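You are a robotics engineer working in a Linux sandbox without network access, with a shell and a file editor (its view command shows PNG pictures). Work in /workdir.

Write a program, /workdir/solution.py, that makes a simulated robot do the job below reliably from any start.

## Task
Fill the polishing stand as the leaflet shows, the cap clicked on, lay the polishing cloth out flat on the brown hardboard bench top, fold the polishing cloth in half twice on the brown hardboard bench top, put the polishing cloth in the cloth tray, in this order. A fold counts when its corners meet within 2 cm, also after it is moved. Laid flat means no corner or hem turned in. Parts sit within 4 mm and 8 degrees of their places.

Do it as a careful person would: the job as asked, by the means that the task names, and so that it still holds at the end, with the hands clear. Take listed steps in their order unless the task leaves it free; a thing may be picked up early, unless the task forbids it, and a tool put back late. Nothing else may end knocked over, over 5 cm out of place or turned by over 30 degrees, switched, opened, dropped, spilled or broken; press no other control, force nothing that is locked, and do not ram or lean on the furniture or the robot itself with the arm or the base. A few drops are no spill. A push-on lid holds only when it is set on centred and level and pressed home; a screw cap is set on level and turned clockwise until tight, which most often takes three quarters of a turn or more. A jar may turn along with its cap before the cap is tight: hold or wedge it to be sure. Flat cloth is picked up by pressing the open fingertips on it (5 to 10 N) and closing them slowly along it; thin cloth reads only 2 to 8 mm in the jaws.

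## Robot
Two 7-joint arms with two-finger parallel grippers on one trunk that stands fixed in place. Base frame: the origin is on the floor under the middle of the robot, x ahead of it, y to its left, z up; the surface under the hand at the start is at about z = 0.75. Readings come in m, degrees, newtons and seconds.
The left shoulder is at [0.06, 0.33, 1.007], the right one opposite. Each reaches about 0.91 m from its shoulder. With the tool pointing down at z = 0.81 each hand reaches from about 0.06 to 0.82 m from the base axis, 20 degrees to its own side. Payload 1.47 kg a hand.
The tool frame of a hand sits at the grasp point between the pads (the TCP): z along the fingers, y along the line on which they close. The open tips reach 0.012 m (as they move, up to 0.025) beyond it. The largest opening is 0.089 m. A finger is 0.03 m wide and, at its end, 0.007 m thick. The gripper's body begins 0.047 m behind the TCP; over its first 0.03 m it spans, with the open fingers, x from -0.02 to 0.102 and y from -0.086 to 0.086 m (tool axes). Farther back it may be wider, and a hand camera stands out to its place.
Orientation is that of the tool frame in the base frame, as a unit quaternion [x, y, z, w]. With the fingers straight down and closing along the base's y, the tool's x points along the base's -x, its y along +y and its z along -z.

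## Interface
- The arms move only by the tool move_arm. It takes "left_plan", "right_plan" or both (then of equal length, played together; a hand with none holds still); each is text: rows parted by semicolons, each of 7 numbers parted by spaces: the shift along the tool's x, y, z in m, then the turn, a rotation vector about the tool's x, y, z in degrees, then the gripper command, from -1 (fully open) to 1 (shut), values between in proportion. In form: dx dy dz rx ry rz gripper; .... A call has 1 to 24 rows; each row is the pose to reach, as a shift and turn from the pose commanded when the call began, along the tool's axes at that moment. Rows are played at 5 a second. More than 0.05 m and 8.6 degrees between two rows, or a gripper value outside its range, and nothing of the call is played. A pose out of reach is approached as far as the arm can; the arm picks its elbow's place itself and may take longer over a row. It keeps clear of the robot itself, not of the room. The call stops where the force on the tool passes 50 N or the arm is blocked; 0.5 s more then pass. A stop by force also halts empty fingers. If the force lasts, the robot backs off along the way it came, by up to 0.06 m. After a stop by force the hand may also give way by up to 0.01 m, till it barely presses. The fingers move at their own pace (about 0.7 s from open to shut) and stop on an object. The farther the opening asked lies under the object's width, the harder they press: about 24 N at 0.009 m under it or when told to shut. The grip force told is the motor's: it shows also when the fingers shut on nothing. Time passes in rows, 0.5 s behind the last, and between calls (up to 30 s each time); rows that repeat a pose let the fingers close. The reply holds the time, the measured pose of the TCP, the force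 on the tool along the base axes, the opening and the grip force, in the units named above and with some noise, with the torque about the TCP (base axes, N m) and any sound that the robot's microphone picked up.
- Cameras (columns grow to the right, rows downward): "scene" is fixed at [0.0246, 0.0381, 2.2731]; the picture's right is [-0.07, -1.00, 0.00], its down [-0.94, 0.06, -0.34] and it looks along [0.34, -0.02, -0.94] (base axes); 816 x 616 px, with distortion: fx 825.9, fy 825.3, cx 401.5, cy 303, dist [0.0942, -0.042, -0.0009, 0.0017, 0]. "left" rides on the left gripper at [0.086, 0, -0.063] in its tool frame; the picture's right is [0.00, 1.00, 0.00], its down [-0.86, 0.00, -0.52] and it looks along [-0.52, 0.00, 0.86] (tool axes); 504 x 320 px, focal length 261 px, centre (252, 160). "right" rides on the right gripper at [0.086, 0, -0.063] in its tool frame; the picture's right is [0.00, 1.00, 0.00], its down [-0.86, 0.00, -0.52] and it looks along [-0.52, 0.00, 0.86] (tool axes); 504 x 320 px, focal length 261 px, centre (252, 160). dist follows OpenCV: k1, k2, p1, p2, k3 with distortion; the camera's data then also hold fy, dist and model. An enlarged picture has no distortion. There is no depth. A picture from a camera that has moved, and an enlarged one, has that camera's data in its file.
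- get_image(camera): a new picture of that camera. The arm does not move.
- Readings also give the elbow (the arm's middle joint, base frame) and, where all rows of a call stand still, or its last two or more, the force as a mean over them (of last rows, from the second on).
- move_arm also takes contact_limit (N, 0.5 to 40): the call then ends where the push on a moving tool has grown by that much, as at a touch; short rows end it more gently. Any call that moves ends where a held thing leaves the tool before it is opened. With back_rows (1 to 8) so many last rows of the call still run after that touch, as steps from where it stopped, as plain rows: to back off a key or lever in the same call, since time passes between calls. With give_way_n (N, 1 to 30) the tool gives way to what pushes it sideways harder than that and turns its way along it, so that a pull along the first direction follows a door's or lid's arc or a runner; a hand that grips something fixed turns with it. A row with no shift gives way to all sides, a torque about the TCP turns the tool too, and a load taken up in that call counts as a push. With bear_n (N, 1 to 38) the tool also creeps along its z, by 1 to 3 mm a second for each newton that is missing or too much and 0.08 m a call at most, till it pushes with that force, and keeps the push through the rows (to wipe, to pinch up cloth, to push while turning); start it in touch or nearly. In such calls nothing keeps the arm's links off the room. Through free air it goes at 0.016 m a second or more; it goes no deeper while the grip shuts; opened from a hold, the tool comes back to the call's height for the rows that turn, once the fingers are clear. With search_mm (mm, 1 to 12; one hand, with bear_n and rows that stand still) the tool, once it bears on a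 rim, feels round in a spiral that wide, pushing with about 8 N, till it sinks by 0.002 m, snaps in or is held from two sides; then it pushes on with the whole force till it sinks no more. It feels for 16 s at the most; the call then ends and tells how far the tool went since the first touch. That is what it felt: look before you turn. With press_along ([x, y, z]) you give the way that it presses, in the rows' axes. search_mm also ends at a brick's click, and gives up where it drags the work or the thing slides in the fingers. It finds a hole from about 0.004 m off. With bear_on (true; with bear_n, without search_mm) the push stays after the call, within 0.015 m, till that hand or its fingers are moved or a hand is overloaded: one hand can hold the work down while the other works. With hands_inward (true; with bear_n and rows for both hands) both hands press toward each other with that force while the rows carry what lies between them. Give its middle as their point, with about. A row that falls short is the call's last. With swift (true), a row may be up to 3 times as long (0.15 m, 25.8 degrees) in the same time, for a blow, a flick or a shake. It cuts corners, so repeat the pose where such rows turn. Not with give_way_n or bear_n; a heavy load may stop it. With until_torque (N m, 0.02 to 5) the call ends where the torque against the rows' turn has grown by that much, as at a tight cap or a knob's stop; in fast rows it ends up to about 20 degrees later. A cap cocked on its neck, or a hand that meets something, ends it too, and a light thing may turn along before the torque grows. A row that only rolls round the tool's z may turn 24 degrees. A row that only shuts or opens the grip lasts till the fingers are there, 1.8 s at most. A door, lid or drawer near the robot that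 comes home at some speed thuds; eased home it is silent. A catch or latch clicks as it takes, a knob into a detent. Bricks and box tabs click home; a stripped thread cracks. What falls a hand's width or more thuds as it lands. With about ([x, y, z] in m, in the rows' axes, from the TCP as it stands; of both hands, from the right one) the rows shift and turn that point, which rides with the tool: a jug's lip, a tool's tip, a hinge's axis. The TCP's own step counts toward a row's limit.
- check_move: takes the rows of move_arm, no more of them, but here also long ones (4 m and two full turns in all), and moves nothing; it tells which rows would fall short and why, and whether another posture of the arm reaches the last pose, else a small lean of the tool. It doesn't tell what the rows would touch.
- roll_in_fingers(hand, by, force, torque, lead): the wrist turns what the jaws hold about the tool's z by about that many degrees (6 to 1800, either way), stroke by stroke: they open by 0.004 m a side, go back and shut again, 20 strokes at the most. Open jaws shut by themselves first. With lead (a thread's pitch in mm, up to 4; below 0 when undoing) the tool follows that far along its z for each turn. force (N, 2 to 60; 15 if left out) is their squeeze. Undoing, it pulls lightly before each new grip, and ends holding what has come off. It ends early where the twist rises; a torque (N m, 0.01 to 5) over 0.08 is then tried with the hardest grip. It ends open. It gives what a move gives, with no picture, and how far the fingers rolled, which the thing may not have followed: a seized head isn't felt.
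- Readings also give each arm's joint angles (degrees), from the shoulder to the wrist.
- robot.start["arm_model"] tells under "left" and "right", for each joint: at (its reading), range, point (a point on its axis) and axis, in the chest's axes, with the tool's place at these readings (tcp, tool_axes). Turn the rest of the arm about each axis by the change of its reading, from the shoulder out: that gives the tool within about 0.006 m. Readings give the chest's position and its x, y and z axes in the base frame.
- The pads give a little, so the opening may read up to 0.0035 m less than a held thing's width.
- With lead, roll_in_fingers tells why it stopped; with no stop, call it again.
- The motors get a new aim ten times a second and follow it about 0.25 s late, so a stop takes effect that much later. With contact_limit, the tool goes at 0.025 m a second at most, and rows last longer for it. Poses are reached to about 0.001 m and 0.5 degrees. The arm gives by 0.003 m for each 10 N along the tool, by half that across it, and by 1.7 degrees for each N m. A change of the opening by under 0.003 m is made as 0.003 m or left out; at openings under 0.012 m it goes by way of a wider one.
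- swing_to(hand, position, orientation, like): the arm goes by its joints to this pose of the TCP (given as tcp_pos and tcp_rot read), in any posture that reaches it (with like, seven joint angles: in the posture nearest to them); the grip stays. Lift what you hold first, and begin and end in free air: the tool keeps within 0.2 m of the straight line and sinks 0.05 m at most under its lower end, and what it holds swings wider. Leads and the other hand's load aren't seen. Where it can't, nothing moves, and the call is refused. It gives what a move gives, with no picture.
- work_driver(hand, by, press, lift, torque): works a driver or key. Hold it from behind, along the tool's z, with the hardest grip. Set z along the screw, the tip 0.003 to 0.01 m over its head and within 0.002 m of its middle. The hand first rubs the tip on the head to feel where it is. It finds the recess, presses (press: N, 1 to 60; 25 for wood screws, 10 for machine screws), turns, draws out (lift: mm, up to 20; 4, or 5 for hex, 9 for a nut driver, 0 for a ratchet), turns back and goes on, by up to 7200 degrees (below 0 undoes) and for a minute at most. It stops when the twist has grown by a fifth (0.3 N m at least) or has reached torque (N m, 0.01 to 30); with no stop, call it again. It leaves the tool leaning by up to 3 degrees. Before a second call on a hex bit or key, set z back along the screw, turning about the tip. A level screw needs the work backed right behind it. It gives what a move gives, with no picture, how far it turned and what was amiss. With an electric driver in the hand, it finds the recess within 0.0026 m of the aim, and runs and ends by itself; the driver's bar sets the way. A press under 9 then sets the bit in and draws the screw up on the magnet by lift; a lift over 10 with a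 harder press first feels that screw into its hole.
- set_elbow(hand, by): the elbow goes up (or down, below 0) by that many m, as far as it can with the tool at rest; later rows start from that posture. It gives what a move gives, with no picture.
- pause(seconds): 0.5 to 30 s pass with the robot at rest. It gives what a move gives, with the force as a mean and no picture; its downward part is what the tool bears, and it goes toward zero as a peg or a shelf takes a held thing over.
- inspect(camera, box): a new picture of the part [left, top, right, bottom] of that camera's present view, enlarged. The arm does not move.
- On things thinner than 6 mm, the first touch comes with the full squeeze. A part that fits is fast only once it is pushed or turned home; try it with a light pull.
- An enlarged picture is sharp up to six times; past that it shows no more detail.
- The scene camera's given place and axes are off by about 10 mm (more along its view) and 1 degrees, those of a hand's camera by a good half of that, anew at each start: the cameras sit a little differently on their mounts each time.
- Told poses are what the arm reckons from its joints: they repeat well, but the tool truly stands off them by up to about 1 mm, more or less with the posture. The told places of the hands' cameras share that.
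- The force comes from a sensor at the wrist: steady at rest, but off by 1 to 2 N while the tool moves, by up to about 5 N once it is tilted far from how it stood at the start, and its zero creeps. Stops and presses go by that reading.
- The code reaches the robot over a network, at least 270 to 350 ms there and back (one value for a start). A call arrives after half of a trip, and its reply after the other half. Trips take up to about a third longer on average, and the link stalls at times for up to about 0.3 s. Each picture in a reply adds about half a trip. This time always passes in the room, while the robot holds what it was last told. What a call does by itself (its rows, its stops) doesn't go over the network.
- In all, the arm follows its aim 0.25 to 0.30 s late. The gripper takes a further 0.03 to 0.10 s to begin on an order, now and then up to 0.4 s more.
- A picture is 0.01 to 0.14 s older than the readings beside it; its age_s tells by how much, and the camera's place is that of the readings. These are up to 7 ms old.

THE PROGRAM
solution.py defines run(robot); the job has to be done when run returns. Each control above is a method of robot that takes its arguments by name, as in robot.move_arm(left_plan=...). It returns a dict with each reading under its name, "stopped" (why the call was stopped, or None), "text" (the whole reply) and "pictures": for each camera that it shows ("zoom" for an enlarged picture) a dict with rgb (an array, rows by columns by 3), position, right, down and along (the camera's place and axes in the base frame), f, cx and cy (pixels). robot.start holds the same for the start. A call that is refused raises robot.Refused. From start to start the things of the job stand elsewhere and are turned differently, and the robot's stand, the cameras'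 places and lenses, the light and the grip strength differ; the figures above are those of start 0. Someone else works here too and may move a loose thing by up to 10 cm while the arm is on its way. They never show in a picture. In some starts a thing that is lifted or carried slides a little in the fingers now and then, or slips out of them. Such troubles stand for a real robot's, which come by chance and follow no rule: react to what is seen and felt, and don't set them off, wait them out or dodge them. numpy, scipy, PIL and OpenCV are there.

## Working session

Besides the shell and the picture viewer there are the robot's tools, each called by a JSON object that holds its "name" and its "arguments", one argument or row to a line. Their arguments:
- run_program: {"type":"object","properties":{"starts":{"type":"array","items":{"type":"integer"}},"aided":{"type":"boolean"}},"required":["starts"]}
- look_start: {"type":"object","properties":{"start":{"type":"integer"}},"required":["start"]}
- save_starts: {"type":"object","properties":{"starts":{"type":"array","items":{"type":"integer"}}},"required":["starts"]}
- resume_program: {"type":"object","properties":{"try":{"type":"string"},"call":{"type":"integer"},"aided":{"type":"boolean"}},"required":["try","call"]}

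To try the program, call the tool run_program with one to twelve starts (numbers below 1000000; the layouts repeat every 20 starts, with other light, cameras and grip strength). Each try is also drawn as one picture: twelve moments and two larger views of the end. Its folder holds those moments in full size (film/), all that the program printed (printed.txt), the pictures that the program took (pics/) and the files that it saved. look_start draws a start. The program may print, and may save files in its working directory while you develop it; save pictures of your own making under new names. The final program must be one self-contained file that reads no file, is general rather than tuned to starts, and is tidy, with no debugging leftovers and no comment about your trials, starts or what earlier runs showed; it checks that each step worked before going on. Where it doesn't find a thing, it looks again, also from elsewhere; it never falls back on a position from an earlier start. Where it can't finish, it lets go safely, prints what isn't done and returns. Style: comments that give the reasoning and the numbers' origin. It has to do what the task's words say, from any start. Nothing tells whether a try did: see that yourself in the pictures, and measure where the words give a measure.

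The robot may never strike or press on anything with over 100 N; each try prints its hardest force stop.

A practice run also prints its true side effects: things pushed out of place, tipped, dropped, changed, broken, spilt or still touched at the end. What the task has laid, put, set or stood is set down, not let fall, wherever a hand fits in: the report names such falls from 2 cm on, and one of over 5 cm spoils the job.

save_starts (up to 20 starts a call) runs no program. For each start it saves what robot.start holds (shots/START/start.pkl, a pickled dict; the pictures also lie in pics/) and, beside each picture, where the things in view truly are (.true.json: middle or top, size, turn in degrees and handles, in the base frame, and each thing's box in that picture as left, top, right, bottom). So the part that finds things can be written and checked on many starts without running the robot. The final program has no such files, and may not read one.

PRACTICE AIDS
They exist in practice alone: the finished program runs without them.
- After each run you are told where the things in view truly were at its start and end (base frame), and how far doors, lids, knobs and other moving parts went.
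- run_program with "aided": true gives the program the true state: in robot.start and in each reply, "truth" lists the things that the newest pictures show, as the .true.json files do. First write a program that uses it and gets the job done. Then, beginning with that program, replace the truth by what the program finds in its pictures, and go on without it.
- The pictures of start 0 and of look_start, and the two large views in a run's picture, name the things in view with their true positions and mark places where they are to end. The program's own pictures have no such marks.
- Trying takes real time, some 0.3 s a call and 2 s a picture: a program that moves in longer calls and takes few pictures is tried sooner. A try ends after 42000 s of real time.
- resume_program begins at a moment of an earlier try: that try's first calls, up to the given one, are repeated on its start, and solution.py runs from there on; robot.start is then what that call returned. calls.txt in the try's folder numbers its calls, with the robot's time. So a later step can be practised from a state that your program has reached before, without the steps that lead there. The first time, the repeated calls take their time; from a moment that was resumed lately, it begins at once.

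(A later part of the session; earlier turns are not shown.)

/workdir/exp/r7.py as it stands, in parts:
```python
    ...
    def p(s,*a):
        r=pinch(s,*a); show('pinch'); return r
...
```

View /workdir/runs/034_start2/h_1.png

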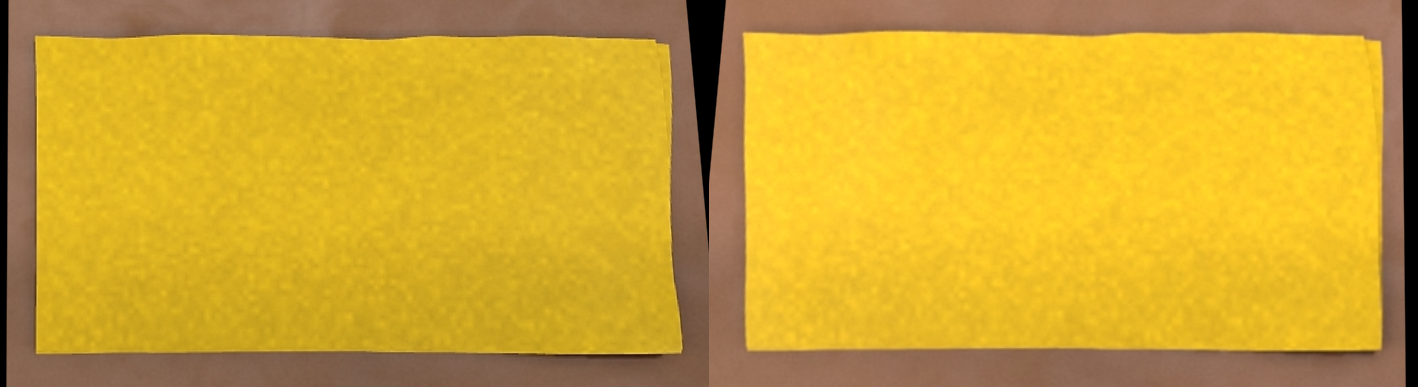

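```bash
cd /workdir && cat src/72_flatten.py src/76_stow.py src/90_run.py src/50_outline.py
```

```text
# ----------------------------------------------------------------------------
# Laying the cloth out flat
# ----------------------------------------------------------------------------

# A corner is pinched along its diagonal, so far in that the outer finger is wholly on the cloth.
CORNER_OPENING, CORNER_INSET = 0.055, 0.047
# Fingertips behind their last place and over the bench while they lay hanging cloth down. Its
# low hem touches first and is dragged for some centimetres, which draws the sheet straight.
LAY_OPEN = [(0.345, 0.27), (0.28, 0.235), (0.16, 0.14), (0.04, 0.045), (0.0, 0.022)]
HANG = 0.33             # fingertips over the bench when the cloth hangs free from two corners
NEARLY_OPEN = 0.78      # from this share of its area on, what is amiss lies along the hems


class Spreader:
    """Opens the heap by lifting, then combs out turned corners and pulls out pleats."""

    def __init__(self, place):
        self.place, self.hands, self.rig, self.z = place, place.hands, place.rig, place.z
        self.spoiled = []                  # places where a pinch has failed or has just let go

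    def flatten(self):
        """Work on the cloth until it lies flat; returns its outline."""
        lifts, done = 0, []
        for _ in range(40):
            outline = self.place.look()
            # After much tidying, a waviness that is too slight for a turned corner will do.
            if outline.is_flat(0.007 if len(done) < 5 else 0.011):
                return outline
            if self.place.beyond_tray(outline.points).min() < -0.02:
                self.gather(outline)
                continue
            if outline.share > NEARLY_OPEN and len(done) < 8 and self.tidy(outline, done):
                lifts, self.spoiled = 0, []
                continue
            lifts, done = lifts + 1, []
            if lifts % 6 and self.spread(outline):
                continue
            if np.linalg.norm(outline.middle - self.place.site) < 0.03 or not self.place.recentre(outline):
                self.gather(outline)
        raise Trouble("the cloth does not lie flat")

    # Lifting

    def doubt(self, corner):
        return corner.flaw + 3.0 * sum(np.linalg.norm(corner.xy - xy) < 0.05 for xy in self.spoiled)

    def pairs(self, outline):
        """Pairs of corners, anticlockwise, the likeliest ends of one hem first."""
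        pairs = []
        for a, b in itertools.permutations(outline.corners, 2):
            chord, way = b.xy - a.xy, (b.way - a.way) % outline.length
            if 0.1 < np.linalg.norm(chord) < SIDE + 0.013 and way < 0.42:
                between = [c.flaw for c in outline.corners if 0.03 < (c.way - a.way) % outline.length < way - 0.03]
                cost = (self.doubt(a) + self.doubt(b) + 1.5 * (2 - (a.after - b.before) @ unit(chord))
                        + 2 * max(0.0, 2.5 - min(between, default=9)) + 20 * max(0.0, way - SIDE - 0.02)
                        + 20 * max(0.0, 0.2 - way))
                pairs.append((cost, a, b))
        return sorted(pairs, key=lambda pair: pair[0])

    def corner_grips(self, arm, corner, end, angle):
        """A hand's ways to pinch a corner: cost, spot, yaw, pitch, and its yaw when the cloth is laid.

        `end` is the corner's inward direction then, and `angle` the turn from there back to now.
        """
        grips = []
        for deeper, turned, side in itertools.product((0.0, 0.02), (0, 25, -25), (90, -90)):
            xy, last = corner.xy + (CORNER_INSET + deeper) * corner.inward, wrap(end + side + turned)
            yaw = last + angle + wrap(heading(corner.inward) + side + turned - last - angle)
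            pitch = self.hands.pitch_for(arm, xy, yaw, CORNER_OPENING)
            if pitch is not None:
                grips.append((abs(turned) / 30 + 40 * deeper + abs(pitch) / 30 + abs(yaw - arm.azimuth(xy)) / 600,
                              xy, yaw, pitch, last))
        return sorted(grips, key=lambda grip: grip[0])[:3]

    def spread_plans(self, outline):
        """Ways to take two corners and lay the cloth down by them, with their costs.

        With `sense` 1 the hands end near the robot, with -1 far from it. They turn with the
        cloth so that the same face stays up: a corner that is rolled over ends up turned in.
        """
        for (cost, a, b), sense in itertools.product(self.pairs(outline)[:8], (1, -1)):
            corners = (a, b)[::sense]
            angle = Stance.on(corners[0].xy, corners[1].xy).angle
            if abs(angle) > 110:
                continue
            for left, right in itertools.product(*[
                    self.corner_grips(arm, corner, 90 - 90 * sense - 45 * sense * hand, angle)
                    for arm, corner, hand in zip(self.rig.arms, corners, (1, -1))]):
                costs, spots, yaws, pitches, ends = zip(left, right)
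                # Turning far in the air tangles a heap, and toward the robot there is more room to drag it.
                yield (cost + sum(costs) + (1 - outline.share) * (abs(angle) / 35 + 1.0 - sense),
                       Stance.on(*spots, yaws).but(pitches=pitches), ends, sense)

    def spread(self, outline):
        """Lift the cloth by two corners and lay it down by dragging; False if no two can be taken."""
        hands, place = self.hands, self.place
        for cost, grip, ends, sense in sorted(self.spread_plans(outline), key=lambda plan: plan[0])[:40]:
            last = Stance(place.site - sense * (SIDE / 2 - 0.033) * X, LAY_OPEN[-1][1], 0.0, 0.123, ends)
            start = place.run_up(last, -sense * X, LAY_OPEN[0][0])
            hang = last.but(middle=last.middle + sense * start * X, height=HANG, half=grip.half)
            lift = [grip.toward(hang, share).but(height=min(HANG, 0.08 + 0.4 * share)) for share in np.arange(1, 7) / 6]
            if hands.can_take(grip, CORNER_OPENING) and hands.allows(lift + [last]):
                break
        else:
            log("  no way to spread")  #D
            return False
        log("  spread cost %.1f sense %d angle %.0f" % (cost, sense, grip.angle), grip.yaws, ends, grip.pitches, *grip.spots)  #D
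        if self.take_corners(outline, grip):
            stop = hands.glide(lift)
            half = hands.stretch(0.275) if hands.hold() else last.half
            stop = hands.glide([last.but(middle=last.middle + sense * min(far, start) * X, height=height, half=half)
                                for far, height in LAY_OPEN])
            log("   laid", stop, *[arm.width for arm in self.rig.arms])  #D
            self.spoiled = [arm.tip[:2] for arm in self.rig.arms]
            self.release_corners({arm: unit(arm.R[:2, 1] * np.sign(arm.R[:2, 1] @ (side * Y - sense * X)))
                                  for arm, side in zip(self.rig.arms, (1, -1))})
        return True

    def take_corners(self, outline, grip):
        """Pinch with both hands and lift a little; an empty hand tries once more, further in."""
        hands, spots = self.hands, self.place.poise(outline, grip, CORNER_OPENING)
        holding = hands.pinch(spots) if spots else []
        if len(holding) == 1:
            arm = self.rig.other(holding[0])
            inward = arm.R[:2, 1] * np.sign(arm.R[:2, 1] @ (outline.middle - spots[arm]))
            hands.shift({arm: [(0.03 * UP, 0.02), (at(0.012 * inward, 0.03), 0.065)]})
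            hands.pinch({arm: spots[arm] + 0.012 * inward})
        if spots and hands.hold():
            hands.glide([grip.but(height=0.03), grip.but(height=0.08)], 0.02)
            if hands.hold():
                return True
            log("   lost on lifting", *[arm.width for arm in self.rig.arms])  #D
            hands.glide([grip.but(height=0.03)], 0.015)
        else:
            self.spoiled += [xy for arm, xy in spots.items() if arm.width <= ONE_LAYER]
        hands.withdraw(self.rig.arms, 0.045)
        return False

    def release_corners(self, outward):
        """Set the pinched corners down and iron the pleats out as the fingers open.

        Coming down inward makes the loose tips trail outward. Then the inner
        fingers stay, while the outer ones draw the corners flat.
        """
        hands = self.hands
        hands.shift({arm: [(at(-0.012 * out, self.z + 0.007 - lowest(finger_boxes(0.0), arm.p, arm.R)), None)]
                     for arm, out in outward.items()}, 0.008)
        self.rig.stay(outward, 4, onward=True, bear_n=SLIDE)
        moves = {}
        for arm, out in outward.items():
            far = next((far for far in np.arange(0.045, 0, -0.005)
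                        if hands.room(arm.p + at(out * far, 0), arm.R, CORNER_OPENING) > 0.004
                        and self.place.bench.margin(arm.tip[:2] + out * (far + 0.035)) > 0.005), 0.0)
            moves[arm] = ([(at(out * min(opening / 2, far), 0), opening) for opening in np.linspace(0, CORNER_OPENING, 8)[1:]]
                          + [(at(out * far, 0), None)])
        hands.shift(moves, 0.006, bear_n=SLIDE)
        hands.withdraw(list(outward))

    def gather(self, outline):
        """Lift the cloth by one corner and trail it over the bench, which shakes out folds and bares others."""
        hands, place = self.hands, self.place
        options = []
        for corner, arm, side, deeper in itertools.product(outline.corners, self.rig.arms, (90, -90, 45, -45), (0, 0.03)):
            xy, yaw = corner.xy + (CORNER_INSET + deeper) * corner.inward, heading(corner.inward) + side
            yaw = arm.azimuth(xy) + wrap(yaw - arm.azimuth(xy))
            options.append((self.doubt(corner) + (abs(side) < 90) + 75 * deeper + abs(yaw - arm.azimuth(xy)) / 300
                            + 2 * np.linalg.norm(xy - arm.shoulder), arm, xy, yaw))
        options += [(99, arm, outline.middle, yaw) for arm in self.rig.arms for yaw in (0, 45, -45, 90, -90)]
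        for _, arm, xy, yaw in sorted(options, key=lambda option: option[0]):
            pitch = hands.pitch_for(arm, xy, yaw, 0.065)
            if pitch is not None:
                break
        else:
            raise Trouble("the cloth is out of reach")
        log("  gather", arm.name, xy, yaw, pitch)  #D
        self.rig.park(self.rig.other(arm))
        self.rig.travel({arm: (*arm.leaning(at(xy, self.z + POISED), tool(yaw, pitch), 0.065), 0.065)},
                        self.z + CROSSING + 0.02)
        self.spoiled.append(xy)
        if place.in_place(outline, {arm: xy}) and hands.pinch({arm: xy}):
            site, end = place.site, place.site - 0.13 * X
            way = [(xy, 0.1), ((xy + site) / 2, 0.3), (site + 0.1 * X, 0.44), (site + 0.12 * X, 0.33),
                   (site, 0.15), (end + 0.02 * X, 0.04), (end, 0.02)]
            self.rig.follow({arm: [(*arm.leaning(at(spot, self.z + height), tool(yaw * max(0, 1 - k / 2))), None)
                                   for k, (spot, height) in enumerate(way)]}, 0.03, onward=True)
            self.spoiled = [end]
        hands.withdraw([arm], 0.05)

    # Tidying

    def tidy(self, outline, done):
        """Pull if all corners lie bare, else comb. `done` lists (turn or None for a pull, share before)."""
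        spin = wrap(heading(outline.box[1] - outline.box[0]), 90)
        gaps = {quarter: outline.gap(spin + 45 + 90 * quarter) for quarter in range(4)}     # from far left, anticlockwise
        turns = [by for by, _ in done if by is not None]
        futile = bool(done) and outline.share < done[-1][1] + 0.012
        pulled = [by is None for by, _ in done[-2:]]
        log("  tidy gaps", [round(1000 * gap) for gap in gaps.values()], "futile", futile)  #D
        if max(gaps.values()) == 0 and not (futile and pulled == [True, True]) and self.pull(outline):
            done.append((None, outline.share))
            return True
        # The worst corner is brought to the front; a hem that is turned in shows only as a lack of length.
        _, _, length, width = outline.axes(X)
        worst = max(gaps, key=gaps.get)
        by = {0: 90, 3: -90}.get(worst, 0) if gaps[worst] else 0 if length < width else 90
        if by == 0 and turns[-1:] == [0] and (futile or len(turns) > 1 and turns[-2] == 0):
            by = 90 if gaps[0] >= gaps[3] else -90
        if by and not gaps[worst]:
            by = next((last for last in turns[::-1] if last), by)
        done.append((by, outline.share))
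        return self.comb(outline, by - spin, max(gaps[worst], (SIDE - min(length, width)) / 1.4))

    def comb(self, outline, by, gap):
        """Turn the cloth, slide its near hem out over the bench's edge, and draw it back.

        What was folded under drops open out there, and the edge strokes it out on the way back.
        """
        place, edge = self.place, self.place.edge
        middle, _, length, _ = outline.axes(direction(-by))
        # A corner's flap reaches 1.4 times the gap that it leaves under the hem.
        overhang = float(np.clip(1.4 * gap + 0.03, 0.055, 0.085))
        # The cloth turns where its corners keep farthest from the stand and the tray.
        pivot = max((np.array([edge + 0.16, y]) for y in place.site[1] + np.arange(-0.05, 0.055, 0.005)),
                    key=lambda xy: min(place.fixtures.query(xy)[0], 0.235) - 0.01 * abs(xy[1] - place.site[1]))
        turning = [(pivot, by * share) for share in np.linspace(0, 1, 5)] if abs(by) > 20 else []
        out = np.array([edge + length / 2 - overhang, pivot[1]])
        back = np.array([edge + 0.035 + SIDE - length / 2, place.site[1]])
        log("  comb by %.0f overhang %.0f" % (by, 1000 * overhang))  #D
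        return place.steer(outline, middle, turning + [(out, by), (out, by), (back, by)])

    def pull(self, outline):
        """Press the two corners of the shorter diagonal down and slide them to where a flat square has them."""
        hands, quad, middle = self.hands, outline.quad, outline.quad.mean(axis=0)
        spin = heading(sum(spun(corner - middle, -90 * k) for k, corner in enumerate(quad)))
        goals = np.array([middle + (SIDE / math.sqrt(2) + 0.004) * direction(spin + 90 * k) for k in range(4)])
        first = int(outline.diagonals.argmin())
        ends = sorted((first, first + 2), key=lambda k: -quad[k][1])
        start = Stance.on(*[quad[k] + 0.03 * unit(middle - quad[k]) for k in ends])
        end = Stance.on(*[goals[k] + 0.03 * unit(middle - quad[k]) for k in ends])
        if self.place.bench.margin(start.spots + end.spots) < 0.02:
            return False
        for yaws in itertools.product((0, 45, -45, 90, -90), repeat=2):
            if hands.allows([end.but(yaws=yaws)]) and hands.can_take(start.but(yaws=yaws)):
                break
        else:
            return False
        log("  pull", *[(1000 * (goals[k] - quad[k])).round() for k in ends])  #D
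        spots = self.place.poise(outline, start.but(yaws=yaws), 0.0)
        if spots and hands.land(spots, SLIDE):
            hands.slide([end.but(yaws=yaws)], 0.006)
        hands.withdraw(self.rig.arms)
        return True
# ----------------------------------------------------------------------------
< truncated lines 254-255 >
...----------------------------------------------

SCOOP_LEAN = 25         # degrees: one finger goes under the crease, the other comes down on top
SCOOP_OPENING = 0.05
ALL_LAYERS = 0.0045     # four layers read 6 mm and more


class Stower:
    """Takes the folded cloth by its last crease, which holds all layers, and tows it over the tray's wall."""

    def __init__(self, place):
        self.place, self.hands, self.rig, self.z = place, place.hands, place.rig, place.z
        self.arm = place.right

    def pose(self, xy, yaw, height, lean, spin, opening):
        """The tool's pose with the inner edge of its lower fingertip at a place, and the wrist toward `yaw`."""
        R = turn(at(direction(yaw + 90), 0), lean) @ tool(yaw + spin)
        lower = R[:, 1] * np.sign(R[:2, 1] @ direction(yaw))
        tip = at(xy, self.z + height + 0.007 * math.sin(math.radians(lean)))
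        return tip - lower * opening / 2 - tip_reach(opening) * R[:, 2], R

    def trail(self, start, yaw):
        """Places, headings, heights and leans for fingertips that tow the cloth into the tray, as a car tows a trailer."""
        tray = self.place.tray.T
        centre = tray[:2, 3]
        axis = max((direction(heading(tray[:, 0]) + 90 * k) for k in range(4)), key=lambda axis: axis @ (centre - start))
        goal = centre + 0.062 * axis
        gate = centre - min(0.16, 0.7 * (centre - start) @ axis) * axis
        share = np.linspace(0, 1, 200)[:, None]
        handles = [start, start + 0.05 * direction(yaw), gate, gate, goal]
        path = sum(math.comb(4, k) * share ** k * (1 - share) ** (4 - k) * handle for k, handle in enumerate(handles))
        axle, way, gone = start - 0.11 * direction(yaw), [], 0.0
        for before, xy in zip(path, path[1:]):
            axle, gone = xy + 0.11 * unit(axle - xy), gone + np.linalg.norm(xy - before)
            left = np.linalg.norm(goal - xy)
            # The hand straightens up at the end, or its links would come down on the far wall.
            way.append((xy, heading(xy - axle), min(0.075, 0.004 + 1.2 * gone, TRAY_FLOOR + 0.006 + 0.6 * left),
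                        min(SCOOP_LEAN, 10 + 200 * left)))
        return way[3::8] + way[-1:]

    def stow(self, outline, crease):
        """One attempt; False if it has left the cloth where it was.

        `crease` is about the direction from the cloth's middle to its last crease.
        """
        rig, arm, hands = self.rig, self.arm, self.hands
        middle, out, _, _ = outline.axes(crease)
        edge = middle + out * outline.extent(middle, out, 2 * FINGER_HALF, 100)
        before, under = edge + 0.008 * out, edge - 0.012 * out
        way = self.trail(under, heading(out))
        spin = min((90, -90), key=lambda spin: max(abs(wrap(yaw + spin - arm.azimuth(xy))) for xy, yaw, *_ in way))

        def pose(xy, height, opening=SCOOP_OPENING):
            return *self.pose(xy, heading(out), height, SCOOP_LEAN, spin, opening), opening

        rig.park(self.place.left)
        rig.travel({arm: pose(before, 0.06)}, self.z + CROSSING, ROW_STEP)
        if not self.place.in_place(outline, {arm: edge}):
            return False
        rig.go(arm, *pose(before, 0.008), step=0.01)
        rig.go(arm, *pose(before, -0.004), step=0.002, contact_limit=2)
        height = arm.p[2] - pose(before, 0)[0][2] + 0.0006
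        rig.follow({arm: [pose(before, height), pose(under, height)]}, 0.008, onward=True)
        rig.follow({arm: [pose(under, height, opening) for opening in np.linspace(SCOOP_OPENING, 0.01, 7)[1:]]
                    + [(*pose(under, height, 0.008)[:2], 0.0)] * 2}, onward=True)
        log("  scoop h %.1f w %.1f" % (1000 * height, 1000 * arm.width))  #D
        held = arm.width > ALL_LAYERS
        if held:
            stop = rig.follow({arm: [(*self.pose(*point, spin, 0.006), 0.0) for point in way]}, 0.012, onward=True)
            log("  trailed", stop, arm.width)  #D
        hands.shift({arm: [(at(0.008 * direction(heading(-arm.R[:, 2])), 0), 0.022)] * 2}, 0.005)
        hands.withdraw([arm])
        return held
# ----------------------------------------------------------------------------
# The job
# ----------------------------------------------------------------------------


def fold_twice(place, folder, outline):
    """Fold the flat cloth twice; returns its outline then, or None if it has to be laid out anew."""
    for times, fold in ((1, FIRST), (2, SECOND)):
        for _ in range(4):
            folder.fold(outline, fold)
            outline = place.look()
            # A pinch that has missed leaves the cloth as it was.
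            if not (outline.is_flat(0.011) if times == 1 else outline.is_folded(1)):
                break
        if not outline.is_folded(times):
            return None
    return outline


def put_away(place, crease):
    """Put the folded cloth in the tray; False if it has come unfolded or lies on the wall."""
    for _ in range(4):
        place.look_at_tray()
        outline = place.look()
        if not outline.is_folded(2):
            break
        if Stower(place).stow(outline, crease):
            outline = place.look_at_tray()
            return outline.is_folded(2) and place.beyond_tray(outline.points).max() < 0.006
    return False


def do_cloth(place, steps):
    """Lay out, fold and put away; whatever goes wrong on the way, it is begun again from the flat cloth."""
    spreader, folder = Spreader(place), Folder(place)
    for _ in range(4):
        steps[:] = ["laying the cloth flat", "folding it", "putting it in the tray"]
        outline = spreader.flatten()
        del steps[0]
        if fold_twice(place, folder, outline):
            del steps[0]
            if put_away(place, folder.crease):
                del steps[0]
                return
    raise Trouble("the cloth does not stay folded")


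def clear_hands(rig):
    """Set down whatever a hand still holds, and take both up out of the way."""
    for arm in rig.arms:
        if arm.grip < 0.002 < arm.width:
            rig.go(arm, at(arm.p, BENCH_HEIGHT), step=0.005, contact_limit=3)
            rig.set_grip(arm, min(arm.width + 0.02, OPEN), 2)
        rig.go(arm, arm.drawn_in(at(arm.p, max(arm.p[2], BENCH_HEIGHT + 0.2)), arm.R), step=0.02)
    for arm in rig.arms:
        rig.park(arm)


def run(robot):
    rig, bench = Rig(robot), Bench()
    steps = ["filling the stand", "laying the cloth flat", "folding it", "putting it in the tray"]
    try:
        rig.swing(rig.right, at(rig.right.shoulder + [0.29, -0.02], 1.1), tool(0))
        kit = Kit(rig, bench)
        kit.begin()
        Filler(kit).fill()
        kit.cloth = np.zeros((0, 3))
        place = Workplace(rig, bench, kit.stand, kit.obstacles(None))
        del steps[0]
        place.begin()
        do_cloth(place, steps)
    except (Trouble, robot.Refused) as trouble:
        print("Stopped because %s. Not done: %s." % (trouble, ", ".join(steps)))
    clear_hands(rig)
# ----------------------------------------------------------------------------
# The cloth as the cameras see it
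# ----------------------------------------------------------------------------

SIDE = 0.312            # of the square cloth's outline when it lies flat, m
THICKNESS = 0.002


class Corner:
    """A pointed place of the outline.

    `before` and `after` are the directions of the two edges away from it, going
    anticlockwise; `flaw` tells how unlike a true corner of the cloth it is, and
    `way` how far round the outline it lies.
    """

    def __init__(self, xy, before, after, flaw, way):
        self.xy, self.before, self.after, self.flaw, self.way = xy, before, after, flaw, way
        self.inward = unit(before + after)


class Outline:
    """The cloth's footprint: what all views agree to be yellow at the bench's level."""

    def __init__(self, views, chart, z):
        self.chart, self.views = chart, views
        points = chart.points(z + THICKNESS)
        seen = sum(view.sample(view.clear, points) for view in views)
        other = sum(view.sample((1 - view.mask("yellow")) * view.clear, points) for view in views)
        yellow = ((seen > 0.9) & (other < 0.5 * np.maximum(1, seen - 1))).astype(np.uint8)
        yellow = cv2.morphologyEx(yellow, cv2.MORPH_CLOSE, np.ones((3, 3), np.uint8))
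        contours, _ = cv2.findContours(yellow, cv2.RETR_EXTERNAL, cv2.CHAIN_APPROX_NONE)
        contour = max(contours, key=cv2.contourArea, default=np.zeros((1, 1, 2), np.int32))
        self.area = cv2.contourArea(contour) * chart.cell ** 2
        self.share = self.area / SIDE ** 2
        self.mask = cv2.drawContours(np.zeros_like(yellow), [contour], -1, 1, -1)
        self.points = chart.place(contour[:, 0])
        if cv2.contourArea(self.points.astype(np.float32), True) < 0:
            self.points = self.points[::-1]
        self.length = cv2.arcLength(contour, True) * chart.cell
        self.middle = chart.low + np.array(ndimage.center_of_mass(self.mask)) * chart.cell
        self.whole = bool(np.all(seen[cv2.dilate(self.mask, np.ones((5, 5), np.uint8)) > 0] > 0.9))

    @cached_property
    def corners(self):
        """The places where two straight edges meet at about a right angle, anticlockwise."""
        way = np.r_[0, np.cumsum(np.linalg.norm(np.diff(self.points, axis=0), axis=1))]
        points = np.array([np.interp(np.arange(0, way[-1], 0.002), way, axis) for axis in self.points.T]).T
        found = []
        for k in range(len(points)):
            sides = [points[(k + sense * np.arange(3, 19)) % len(points)] for sense in (-1, 1)]
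            lines = [np.linalg.svd(side - side.mean(axis=0))[2][0] for side in sides]
            before, after = [line * np.sign(line @ (side[-1] - side[0])) for line, side in zip(lines, sides)]
            angle, xy, flaw = wrap(heading(before) - heading(after)), points[k], 99.0
            if 20 < angle < 140:
                s = np.linalg.solve(np.c_[before, -after], sides[1].mean(axis=0) - sides[0].mean(axis=0))[0]
                point = sides[0].mean(axis=0) + s * before
                bent = sum(np.std((side - point) @ left_of(line)) for side, line in zip(sides, lines))
                blunt = np.linalg.norm(point - xy)
                xy, flaw = point if blunt < 0.005 else xy, abs(angle - 88) / 25 + bent / 0.002 + blunt / 0.004
            found.append(Corner(xy, before, after, flaw, 0.002 * k))
        least = ndimage.minimum_filter1d([corner.flaw for corner in found], 21, mode="wrap")
        return [corner for corner, best in zip(found, least) if corner.flaw == best < 99]

    @cached_property
    def quad(self):
        """The four corners that span the largest area, anticlockwise."""
        hull = cv2.approxPolyDP(cv2.convexHull((1000 * self.points).astype(np.float32)), 1.5, True)[:, 0] / 1000
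        fours = hull[list(itertools.combinations(range(len(hull)), 4))] if len(hull) > 3 else self.box[None]
        a, b = fours[:, 2] - fours[:, 0], fours[:, 3] - fours[:, 1]
        areas = a[:, 0] * b[:, 1] - a[:, 1] * b[:, 0]
        best = np.abs(areas).argmax()
        quad = fours[best][::1 if areas[best] > 0 else -1].astype(float)
        # The picture blunts a corner; where its edges meet is truer.
        return np.array([next((corner.xy for corner in self.corners if np.linalg.norm(corner.xy - xy) < 0.006), xy)
                         for xy in quad])

    @property
    def sides(self):
        return np.linalg.norm(self.quad - np.roll(self.quad, -1, axis=0), axis=1)

    @property
    def diagonals(self):
        return np.linalg.norm(self.quad[:2] - self.quad[2:], axis=1)

    @property
    def waviness(self):
        """How far the outline strays from the straight lines between its four corners."""
        quad = (1000 * self.quad).astype(np.float32)
        return max(abs(cv2.pointPolygonTest(quad, (float(x), float(y)), True)) for x, y in 1000 * self.points[::3]) / 1000

    @cached_property
    def box(self):
        """The corners of the least rectangle round the outline."""
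        return cv2.boxPoints(cv2.minAreaRect((1000 * self.points).astype(np.float32))).astype(float) / 1000

    def axes(self, near):
        """Middle of that rectangle, its axis nearest to a direction, and its size along and across that."""
        u, v = sorted((self.box[1] - self.box[0], self.box[2] - self.box[1]), key=lambda e: -abs(unit(e) @ near))
        return self.box.mean(axis=0), unit(u) * np.sign(u @ near), np.linalg.norm(u), np.linalg.norm(v)

    def depth(self, xy):
        """How far inside the outline a place lies; below zero outside."""
        return cv2.pointPolygonTest((1000 * self.points).astype(np.float32), (1000.0 * xy[0], 1000.0 * xy[1]), True) / 1000

    def gap(self, toward):
        """How far the cloth stays from the box's corner in a direction; 0 if it has a sharp corner there."""
        middle = self.box.mean(axis=0)
        apex = max(self.box, key=lambda xy: unit(xy - middle) @ direction(toward))
        tip = max(self.points, key=lambda xy: xy @ direction(toward))
        sharp = any(corner.flaw < 2.0 and np.linalg.norm(corner.xy - tip) < 0.007 for corner in self.corners)
        gap = -self.depth(apex)
        # The picture's blur and a slight curl blunt a corner by up to 8 mm.
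        return 0.0 if sharp or gap < 0.008 else gap

    def is_flat(self, slack):
        """A corner turned in by as little as 15 mm bends the outline by 20; a fold takes area and length."""
        return (self.whole and self.share > 0.965 and self.waviness < slack
                and np.abs(self.sides - SIDE).max() < slack + 0.003
                and np.abs(self.diagonals - math.sqrt(2) * SIDE).max() < slack + 0.005)

    def is_folded(self, times):
        """Whether the outline is the half or the quarter of the square that folds with meeting corners give."""
        short, long = sorted(self.axes(X)[2:])
        return (self.whole and abs(self.share * 2 ** times - 1.03) < 0.09
                and short < 0.172 and long < (0.335 if times == 1 else 0.178))

    def extent(self, origin, toward, width, percentile=50):
        """How far the cloth reaches from a point on it, measured over some width."""
        ahead, aside = (self.points - origin) @ toward, (self.points - origin) @ left_of(toward)
        ahead = ahead[(ahead > 0) & (np.abs(aside) < width / 2)]
        return np.percentile(ahead, percentile) if len(ahead) else 0.0

    def differs(self, view, xy, z):
        """The shares of the cloth and of the bare bench round a place that a new view shows otherwise."""
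        offsets = np.stack(np.mgrid[-0.06:0.061:0.003, -0.06:0.061:0.003], -1)
        points = np.dstack([xy + offsets, np.full(offsets.shape[:2], z + THICKNESS)])
        was, now = self.chart.lookup(self.mask, points[..., :2]) > 0.5, view.sample(view.mask("yellow"), points) > 0.5
        seen = view.sees(points)
        return (seen & was & ~now).sum() / max(seen.sum(), 1), (seen & ~was & now).sum() / max(seen.sum(), 1)
```

```bash
cd /workdir && cat > /tmp/cell.py <<'E'
import cv2,numpy as np,glob
from scipy import ndimage
out=[]
for f in ['runs/034_start2/h_1.png','runs/035_start2/h_1.png']:
    im=cv2.imread(f).astype(float); W=im.shape[1]//2
    for h in (0,1):
        a=im[:,h*W:(h+1)*W]; y=a[...,1]-a[...,0]
        lo,hi=np.median(y[3:12,100:600]),np.median(y[80:200,100:600]); t=np.clip((y-lo)/(hi-lo)*1.4-0.2,0,1)
        for name,sl in (('far',slice(5,70)),('near',slice(a.shape[0]-80,a.shape[0]-3))):
            e=t[sl,50:650].sum(0)
            d2=np.abs(ndimage.gaussian_filter1d(e,4,order=2)); d2-=d2.mean()
            per=np.arange(10,30,0.25); p=[abs((d2*np.exp(2j*np.pi*np.arange(len(d2))*0.5/q)).sum()) for q in per]
            k=np.argsort(p)[::-1]; print(f[5:8],h,name,[(per[i],round(p[i],2)) for i in k[:4]])
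E
python3 /tmp/cell.py; cat exp/lib3.py exp/lib4.py exp/w1.py
```

```text
034 0 far [(np.float64(18.5), np.float64(0.29)), (np.float64(18.75), np.float64(0.27)), (np.float64(18.25), np.float64(0.26)), (np.float64(16.0), np.float64(0.25))]
034 0 near [(np.float64(14.25), np.float64(0.29)), (np.float64(13.5), np.float64(0.24)), (np.float64(13.25), np.float64(0.23)), (np.float64(12.25), np.float64(0.23))]
034 1 far [(np.float64(16.5), np.float64(0.21)), (np.float64(16.25), np.float64(0.21)), (np.float64(27.5), np.float64(0.21)), (np.float64(13.25), np.float64(0.2))]
034 1 near [(np.float64(14.25), np.float64(0.29)), (np.float64(13.25), np.float64(0.27)), (np.float64(14.0), np.float64(0.24)), (np.float64(16.25), np.float64(0.24))]
035 0 far [(np.float64(29.5), np.float64(0.65)), (np.float64(29.25), np.float64(0.64)), (np.float64(29.75), np.float64(0.63)), (np.float64(29.0), np.float64(0.62))]
035 0 near [(np.float64(20.25), np.float64(0.69)), (np.float64(20.0), np.float64(0.67)), (np.float64(20.5), np.float64(0.63)), (np.float64(19.75), np.float64(0.57))]
035 1 far [(np.float64(15.0), np.float64(0.26)), (np.float64(14.75), np.float64(0.24)), (np.float64(12.0), np.float64(0.22)), (np.float64(15.25), np.float64(0.2))]
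035 1 near [(np.float64(13.25), np.float64(0.48)), (np.float64(12.0), np.float64(0.47)), (np.float64(23.5), np.float64(0.41)), (np.float64(19.25), np.float64(0.41))]
def clear_parts(rig,kit):
    """experiment only: move the parts near the cloth to the far left"""
    L=rig.left; z=kit.z; s=kit.stand.T[:2,3]; b=s+[0.065,-0.335]; filler=Filler(kit)
    P=sorted([t for t in kit.loose if t.T[1,3]-b[1]<0.27],key=lambda t:-t.shape.height)
    for t in P:
        g=filler.plain_grasp(t) if kit.stands(t) else filler.righting_grasp(t)
        if g is None: continue
        p,R=split(t.T@g.pose); opening=g.opening
        free=[b+[x,y] for y in np.arange(0.58,0.3,-0.02) for x in np.arange(-0.1,-0.31,-0.02)]
        free=[q for q in free if min(np.linalg.norm(q-o.T[:2,3]) for o in kit.loose)>0.075 and np.linalg.norm(kit.stand.cloud[:,:2]-q,axis=1).min()>0.06 and np.linalg.norm(q-L.shoulder)>0.27]
        q=free[0] if free else b+[0.15,0.6]
        rig.travel({L:(p+0.06*UP,R,opening)},z+0.15,0.048); rig.go(L,p,step=0.01); rig.set_grip(L,0)
        d=at(q-t.T[:2,3],0); R2=R if L.reaches(p+d,R) else tool(0)
        rig.travel({L:(p+d+0.04*UP,R2,None)},z+0.17,0.048); rig.go(L,p+d+0.002*UP,step=0.008); rig.set_grip(L,t.shape.width+0.012)
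        rig.go(L,at(L.p,z+0.16),step=0.03); t.T=frame(d)@t.T
    log('cleared',len(P),rig.reply['clock'])
class Watch:
    n=0; tag='heap'; C=None; open=0
def true_cloth():
    c=[t for q in REC[-2:] for t in q['truth'] if t['name']=='polishing cloth']
    return c[0] if c else None
def watch(s,o):
    REC[-1]['tag']=Watch.tag; REC[-1]['site']=s.site; REC[-1]['z']=s.z; Watch.n+=1; c=true_cloth()
    ch=Chart(o.middle-0.23,o.middle+0.23,0.001); v=o.views[-1]; pts=ch.points(s.z+0.002)
    im=v.sample(v.rgb,pts)[...,::-1].copy()
    cv2.polylines(im,[ch.pixel(o.points).round().astype(np.int32)],True,(255,0,0),1)
    F=lambda a:' '.join('%.0f'%(1000*x) for x in a)
    if o.share>0.05:
        for k in o.corners: cv2.circle(im,tuple(ch.pixel(k.xy).astype(int).tolist()),7,(0,0,255),2 if k.flaw<1.6 else 1)
        log('LOOK',Watch.tag,'t=%.0f n=%d r=%.0f'%(s.rig.reply['clock'],s.rig.robot.n,(time.time()-T0)/60),'area %.3f'%(o.area/SIDE**2),'sides',F(o.sides),'diag',F(o.diagonals),'box',F(o.axes(X)[2:]),'wav',F([o.waviness]),'whole',o.whole,'flat',o.is_flat(0.007),'flaws',*['%.1f'%k.flaw for k in o.corners if k.flaw<3])
    if c:
        C=np.array(c['own_corners']); Watch.C=C; D=lambda i,j:np.linalg.norm(C[i]-C[j]); Watch.open=c['lies_open']
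        for q in C: cv2.circle(im,tuple(ch.pixel(q).astype(int).tolist()),3,(0,160,0),-1)
        log('  TRUE open',c['lies_open'],'top %.0f'%(1000*c['top_z']-750),'sides',F([D(i,(i+1)%4) for i in range(4)]),'diag',F([D(0,2),D(1,3)]),'at',((C-at(o.middle,0.75))*1000).round().astype(int).tolist())
    cv2.imwrite('top_%02d_%s.png'%(Watch.n,Watch.tag),im[::-1,::-1]); dump('rec',REC); Watch.tag='again'
    return o
T0=time.time()
_look=Workplace.look; _lat=Workplace.look_at_tray
Workplace.look=lambda s,*a:watch(s,_look(s,*a))
def watched_tray(s):
    o=_lat(s)
    if Watch.tag=='stow': watch(s,o); log('  beyond tray %.1f'%(1000*s.beyond_tray(o.points).max()))
    return o
Workplace.look_at_tray=watched_tray
def tagged(cls,name):
    f=getattr(cls,name)
    def g(s,*a,**k):
        Watch.tag=name; return f(s,*a,**k)
    setattr(cls,name,g)
for _c,_n in((Spreader,'spread'),(Spreader,'gather'),(Spreader,'pull'),(Spreader,'comb'),(Workplace,'recentre'),(Folder,'fold'),(Stower,'stow')): tagged(_c,_n)
SHOTS=[]
def snap(rig,arm,tag):
    im=rig.robot.inspect(camera=arm.name,box=[152,160,352,315])['pictures']['zoom']['rgb']
    cv2.imwrite('z_%02d_%02d_%s.png'%(Watch.n,len(SHOTS),tag),cv2.resize(np.ascontiguousarray(im[...,::-1]),(360,279),interpolation=cv2.INTER_AREA)); SHOTS.append(tag)
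def cloth_only(rig):
    rig.swing(rig.right,np.array([0.35,-0.35,1.10]),tool(0,0))
    bench=Bench(); kit=Kit(rig,bench); kit.begin(); clear_parts(rig,kit)
    c=Workplace(rig,bench,kit.stand,np.concatenate([kit.stand.cloud,moved(kit.stand.T@frame(at(RING,0.02)),BOTTLE.cloud),bench.leaflet]))
    c.begin(); return c
def resumed(robot,key):
    """experiment only: the cloth's worker as it was in an earlier try"""
    resume_start(robot)
    if 'chest position' not in robot.start: robot.start['chest position']=[0,0,1.007]
    s=pickle.load(open('/workdir/dev/state/%s.pkl'%key,'rb')); robot=record(robot); rig=Rig(robot)
    for a in rig.arms: a.mount=s['mount'][a.name]; a.bench=s['col'][a.name]; a.grip=a.width
    bench=Bench(); vars(bench).update(s['bench']); stand=Thing(STAND,s['stand'])
    c=Workplace(rig,bench,stand,np.concatenate([stand.cloud,moved(stand.T@frame(at(RING,0.02)),BOTTLE.cloud),bench.leaflet]))
    global find_fixture
    keep=find_fixture; find_fixture=lambda *a:(s['tray'],1.0); c.find_tray([]); find_fixture=keep; c.site=s['site']
    return c
def zoom(rig,arm,point,tag,size=0.05):
    """enlarged picture round a place, and the true corners"""
    place=arm.p+arm.R@CAMERA_PLACE; q=(np.asarray(point)-place)@(arm.R@CAMERA_AXES); u,v=261*q[:2]/q[2]+[252,160]; h=max(30,261*size/q[2])
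    u,v=np.clip(u,h,503-h),np.clip(v,min(h,159),319-min(h,159))
    r=rig.robot.inspect(camera=arm.name,box=[int(u-h),max(0,int(v-0.75*h)),int(u+h),min(319,int(v+0.75*h))])
    cv2.imwrite('z_%02d_%s.png'%(len(SHOTS),tag),cv2.resize(np.ascontiguousarray(r['pictures']['zoom']['rgb'][...,::-1]),(440,330),interpolation=cv2.INTER_AREA)); SHOTS.append(tag)
    t=truth(r,'polishing cloth')
    if t: log('   T',tag,((np.array(t[0]['own_corners'])-[0,0,0.75])*1000).round().astype(int).tolist(),'top',t[0]['top_z'])
def corners_now(rig,tag,arm=None):
    r=rig.robot.inspect(camera='scene',box=[250,100,560,400]) if arm is None else rig.robot.get_image(camera=arm.name)
    t=truth(r,'polishing cloth')
    if t: log('   T',tag,((np.array(t[0]['own_corners'])-[0,0,0.75])*1000).round().astype(int).tolist(),'top',t[0]['top_z'])
    return np.array(t[0]['own_corners']) if t else None
class Late(Exception): pass
class Limit: minutes=60
_play=Rig.play
def timed_play(s,*a,**k):
    if time.time()-T0>60*Limit.minutes: raise Late()
    return _play(s,*a,**k)
Rig.play=timed_play
def true_parts(tag):
    seen={}
    for q in REC[-10:]:
        for t in q['truth']:
            if any(w in t['name'] for w in('bar','wheel','bottle','cap')): seen[t['name']]=t
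    log('  TRUTH',tag,[{k:v for k,v in t.items() if k not in('box','size')} for t in seen.values()])
def sabotage(kind,share):
    """drop one part on its way"""
    low=Filler.low_way; left=[1]
    def low_way(s,thing,hold,p,R):
        rows=low(s,thing,hold,p,R)
        if left and kind in thing.shape.name:
            left.pop(); k=max(2,int(share*len(rows))); log('  SABOTAGE',thing.shape.name,k,len(rows),rows[k-1][0])
            rows=rows[:k]+[(a,b,thing.shape.width+0.012) for a,b,_ in rows[k:k+3]]
        return rows
    Filler.low_way=low_way
def topple(rig,kit,name):
    t=next(t for t in kit.loose if name in t.shape.name); L=rig.left; pts=kit.obstacles(None,t); xy=t.T[:2,3]
    def free(a):
        line=np.linspace(xy-0.04*direction(a),xy+0.11*direction(a),12)
        return min(spatial.cKDTree(pts[:,:2]).query(line)[0].min(),kit.bench.margin(line))
    a=max(range(0,360,15),key=free); d=direction(a); R=tool(L.azimuth(xy)+wrap(a-L.azimuth(xy),180)); h=kit.z+t.shape.height*0.85+0.025
    log('  TOPPLE',name,a,free(a))
    rig.travel({L:(at(xy-0.045*d,kit.z+0.16),R,0.0)},kit.z+0.16); rig.go(L,at(xy-0.045*d,h),step=0.01); rig.go(L,at(xy+0.012*d,h),step=0.008); rig.go(L,at(xy,kit.z+0.16),step=0.02)
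def square_up(place,o,toward,now,two=False):
    by=wrap(toward-now); site=place.site
    Watch.tag='turn2' if two else 'turn1'; log('  turn by %.0f'%by,two)
    if not(two and place.steer(o,o.middle,[(o.middle+(site-o.middle)*s,by*s) for s in(0.25,0.5,0.75,1)])): place.swivel(o,by)
    return place.look(),True
def cloth_job(place,v):
    sp,fo=Spreader(place),Folder(place)
    if v>=2: FIRST.lays={0:(180,0)}; SECOND.lays={0:(180,0)}
    elif v==1: SECOND.lays={0:(180,90),15:(195,60),30:(210,30),45:(225,0)}
    for attempt in range(3):
        o=sp.flatten()
        fo.fold(o,FIRST); o=place.look()
        if o.is_flat(0.011): fo.fold(o,FIRST); o=place.look()
        if not 0.44<o.share<0.62: continue
        if v>=2:
            _,u,_,_=o.axes(fo.crease); o,ok=square_up(place,o,-90,heading(u),v==3)
        for k in range(3):
            fo.fold(o,SECOND); o=place.look()
            if o.share<0.44: break
        if o.share>0.34: continue
        crease=o.axes(fo.crease)[1]
        if v>=2:
            o,ok=square_up(place,o,heading(place.tray.T[:2,3]-place.site),heading(crease))
            if ok: crease=unit(place.tray.T[:2,3]-place.site)
        for k in range(3):
            if Stower(place).stow(o,crease):
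                place.look_at_tray(); return
            o=place.look()
def run(robot):
    import traceback
    n=start_no(robot); robot=record(robot); rig,bench=Rig(robot),Bench()
    try:
        rig.swing(rig.right,at(rig.right.shoulder+[0.29,-0.02],1.1),tool(0))
        kit=Kit(rig,bench); kit.begin()
        try:
            if n==0: topple(rig,kit,'white bar')
            if n==4: topple(rig,kit,'bottle')
            if n==5:
                c=next(t for t in kit.loose if t.shape is CAP); c.T=c.upended
            if n in SAB: sabotage(*SAB[n])
            _s=Kit.survey
            def survey(s,turned):
                log('SURVEY t=%.0f'%rig.reply['clock']); _s(s,turned); true_parts('survey')
            Kit.survey=survey
            Filler(kit).fill(); log('FILLED t=%.0f r=%.0f'%(rig.reply['clock'],(time.time()-T0)/60))
        except Exception:
            log(traceback.format_exc()); Limit.minutes=75
            rig.set_grip(rig.left,min(OPEN,rig.left.width+0.02)); rig.go(rig.left,at(rig.left.p,0.95),step=0.02); clear_parts(rig,kit)
        dump('rec',REC); Limit.minutes=130
        kit.cloth=np.zeros((0,3)); place=Workplace(rig,bench,kit.stand,kit.obstacles(None)); place.begin()
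        cloth_job(place,VAR[n])
    except Exception:
        log(traceback.format_exc())
    Limit.minutes=999; clear_hands(rig)
    log('end',rig.reply['clock'],'cpu %.0f real %.0f'%(time.process_time(),(time.time()-T0)/60)); dump('rec',REC)
SAB={1:('green',0.8),2:('wheel',0.5),3:('wheel',0.8),6:('cap',0.8),7:('bottle',0.8),10:('blue',0.4)}
VAR={0:2,1:1,2:3,3:1,4:1,5:2,6:3,7:2,8:2,9:3,10:1,11:2}
```

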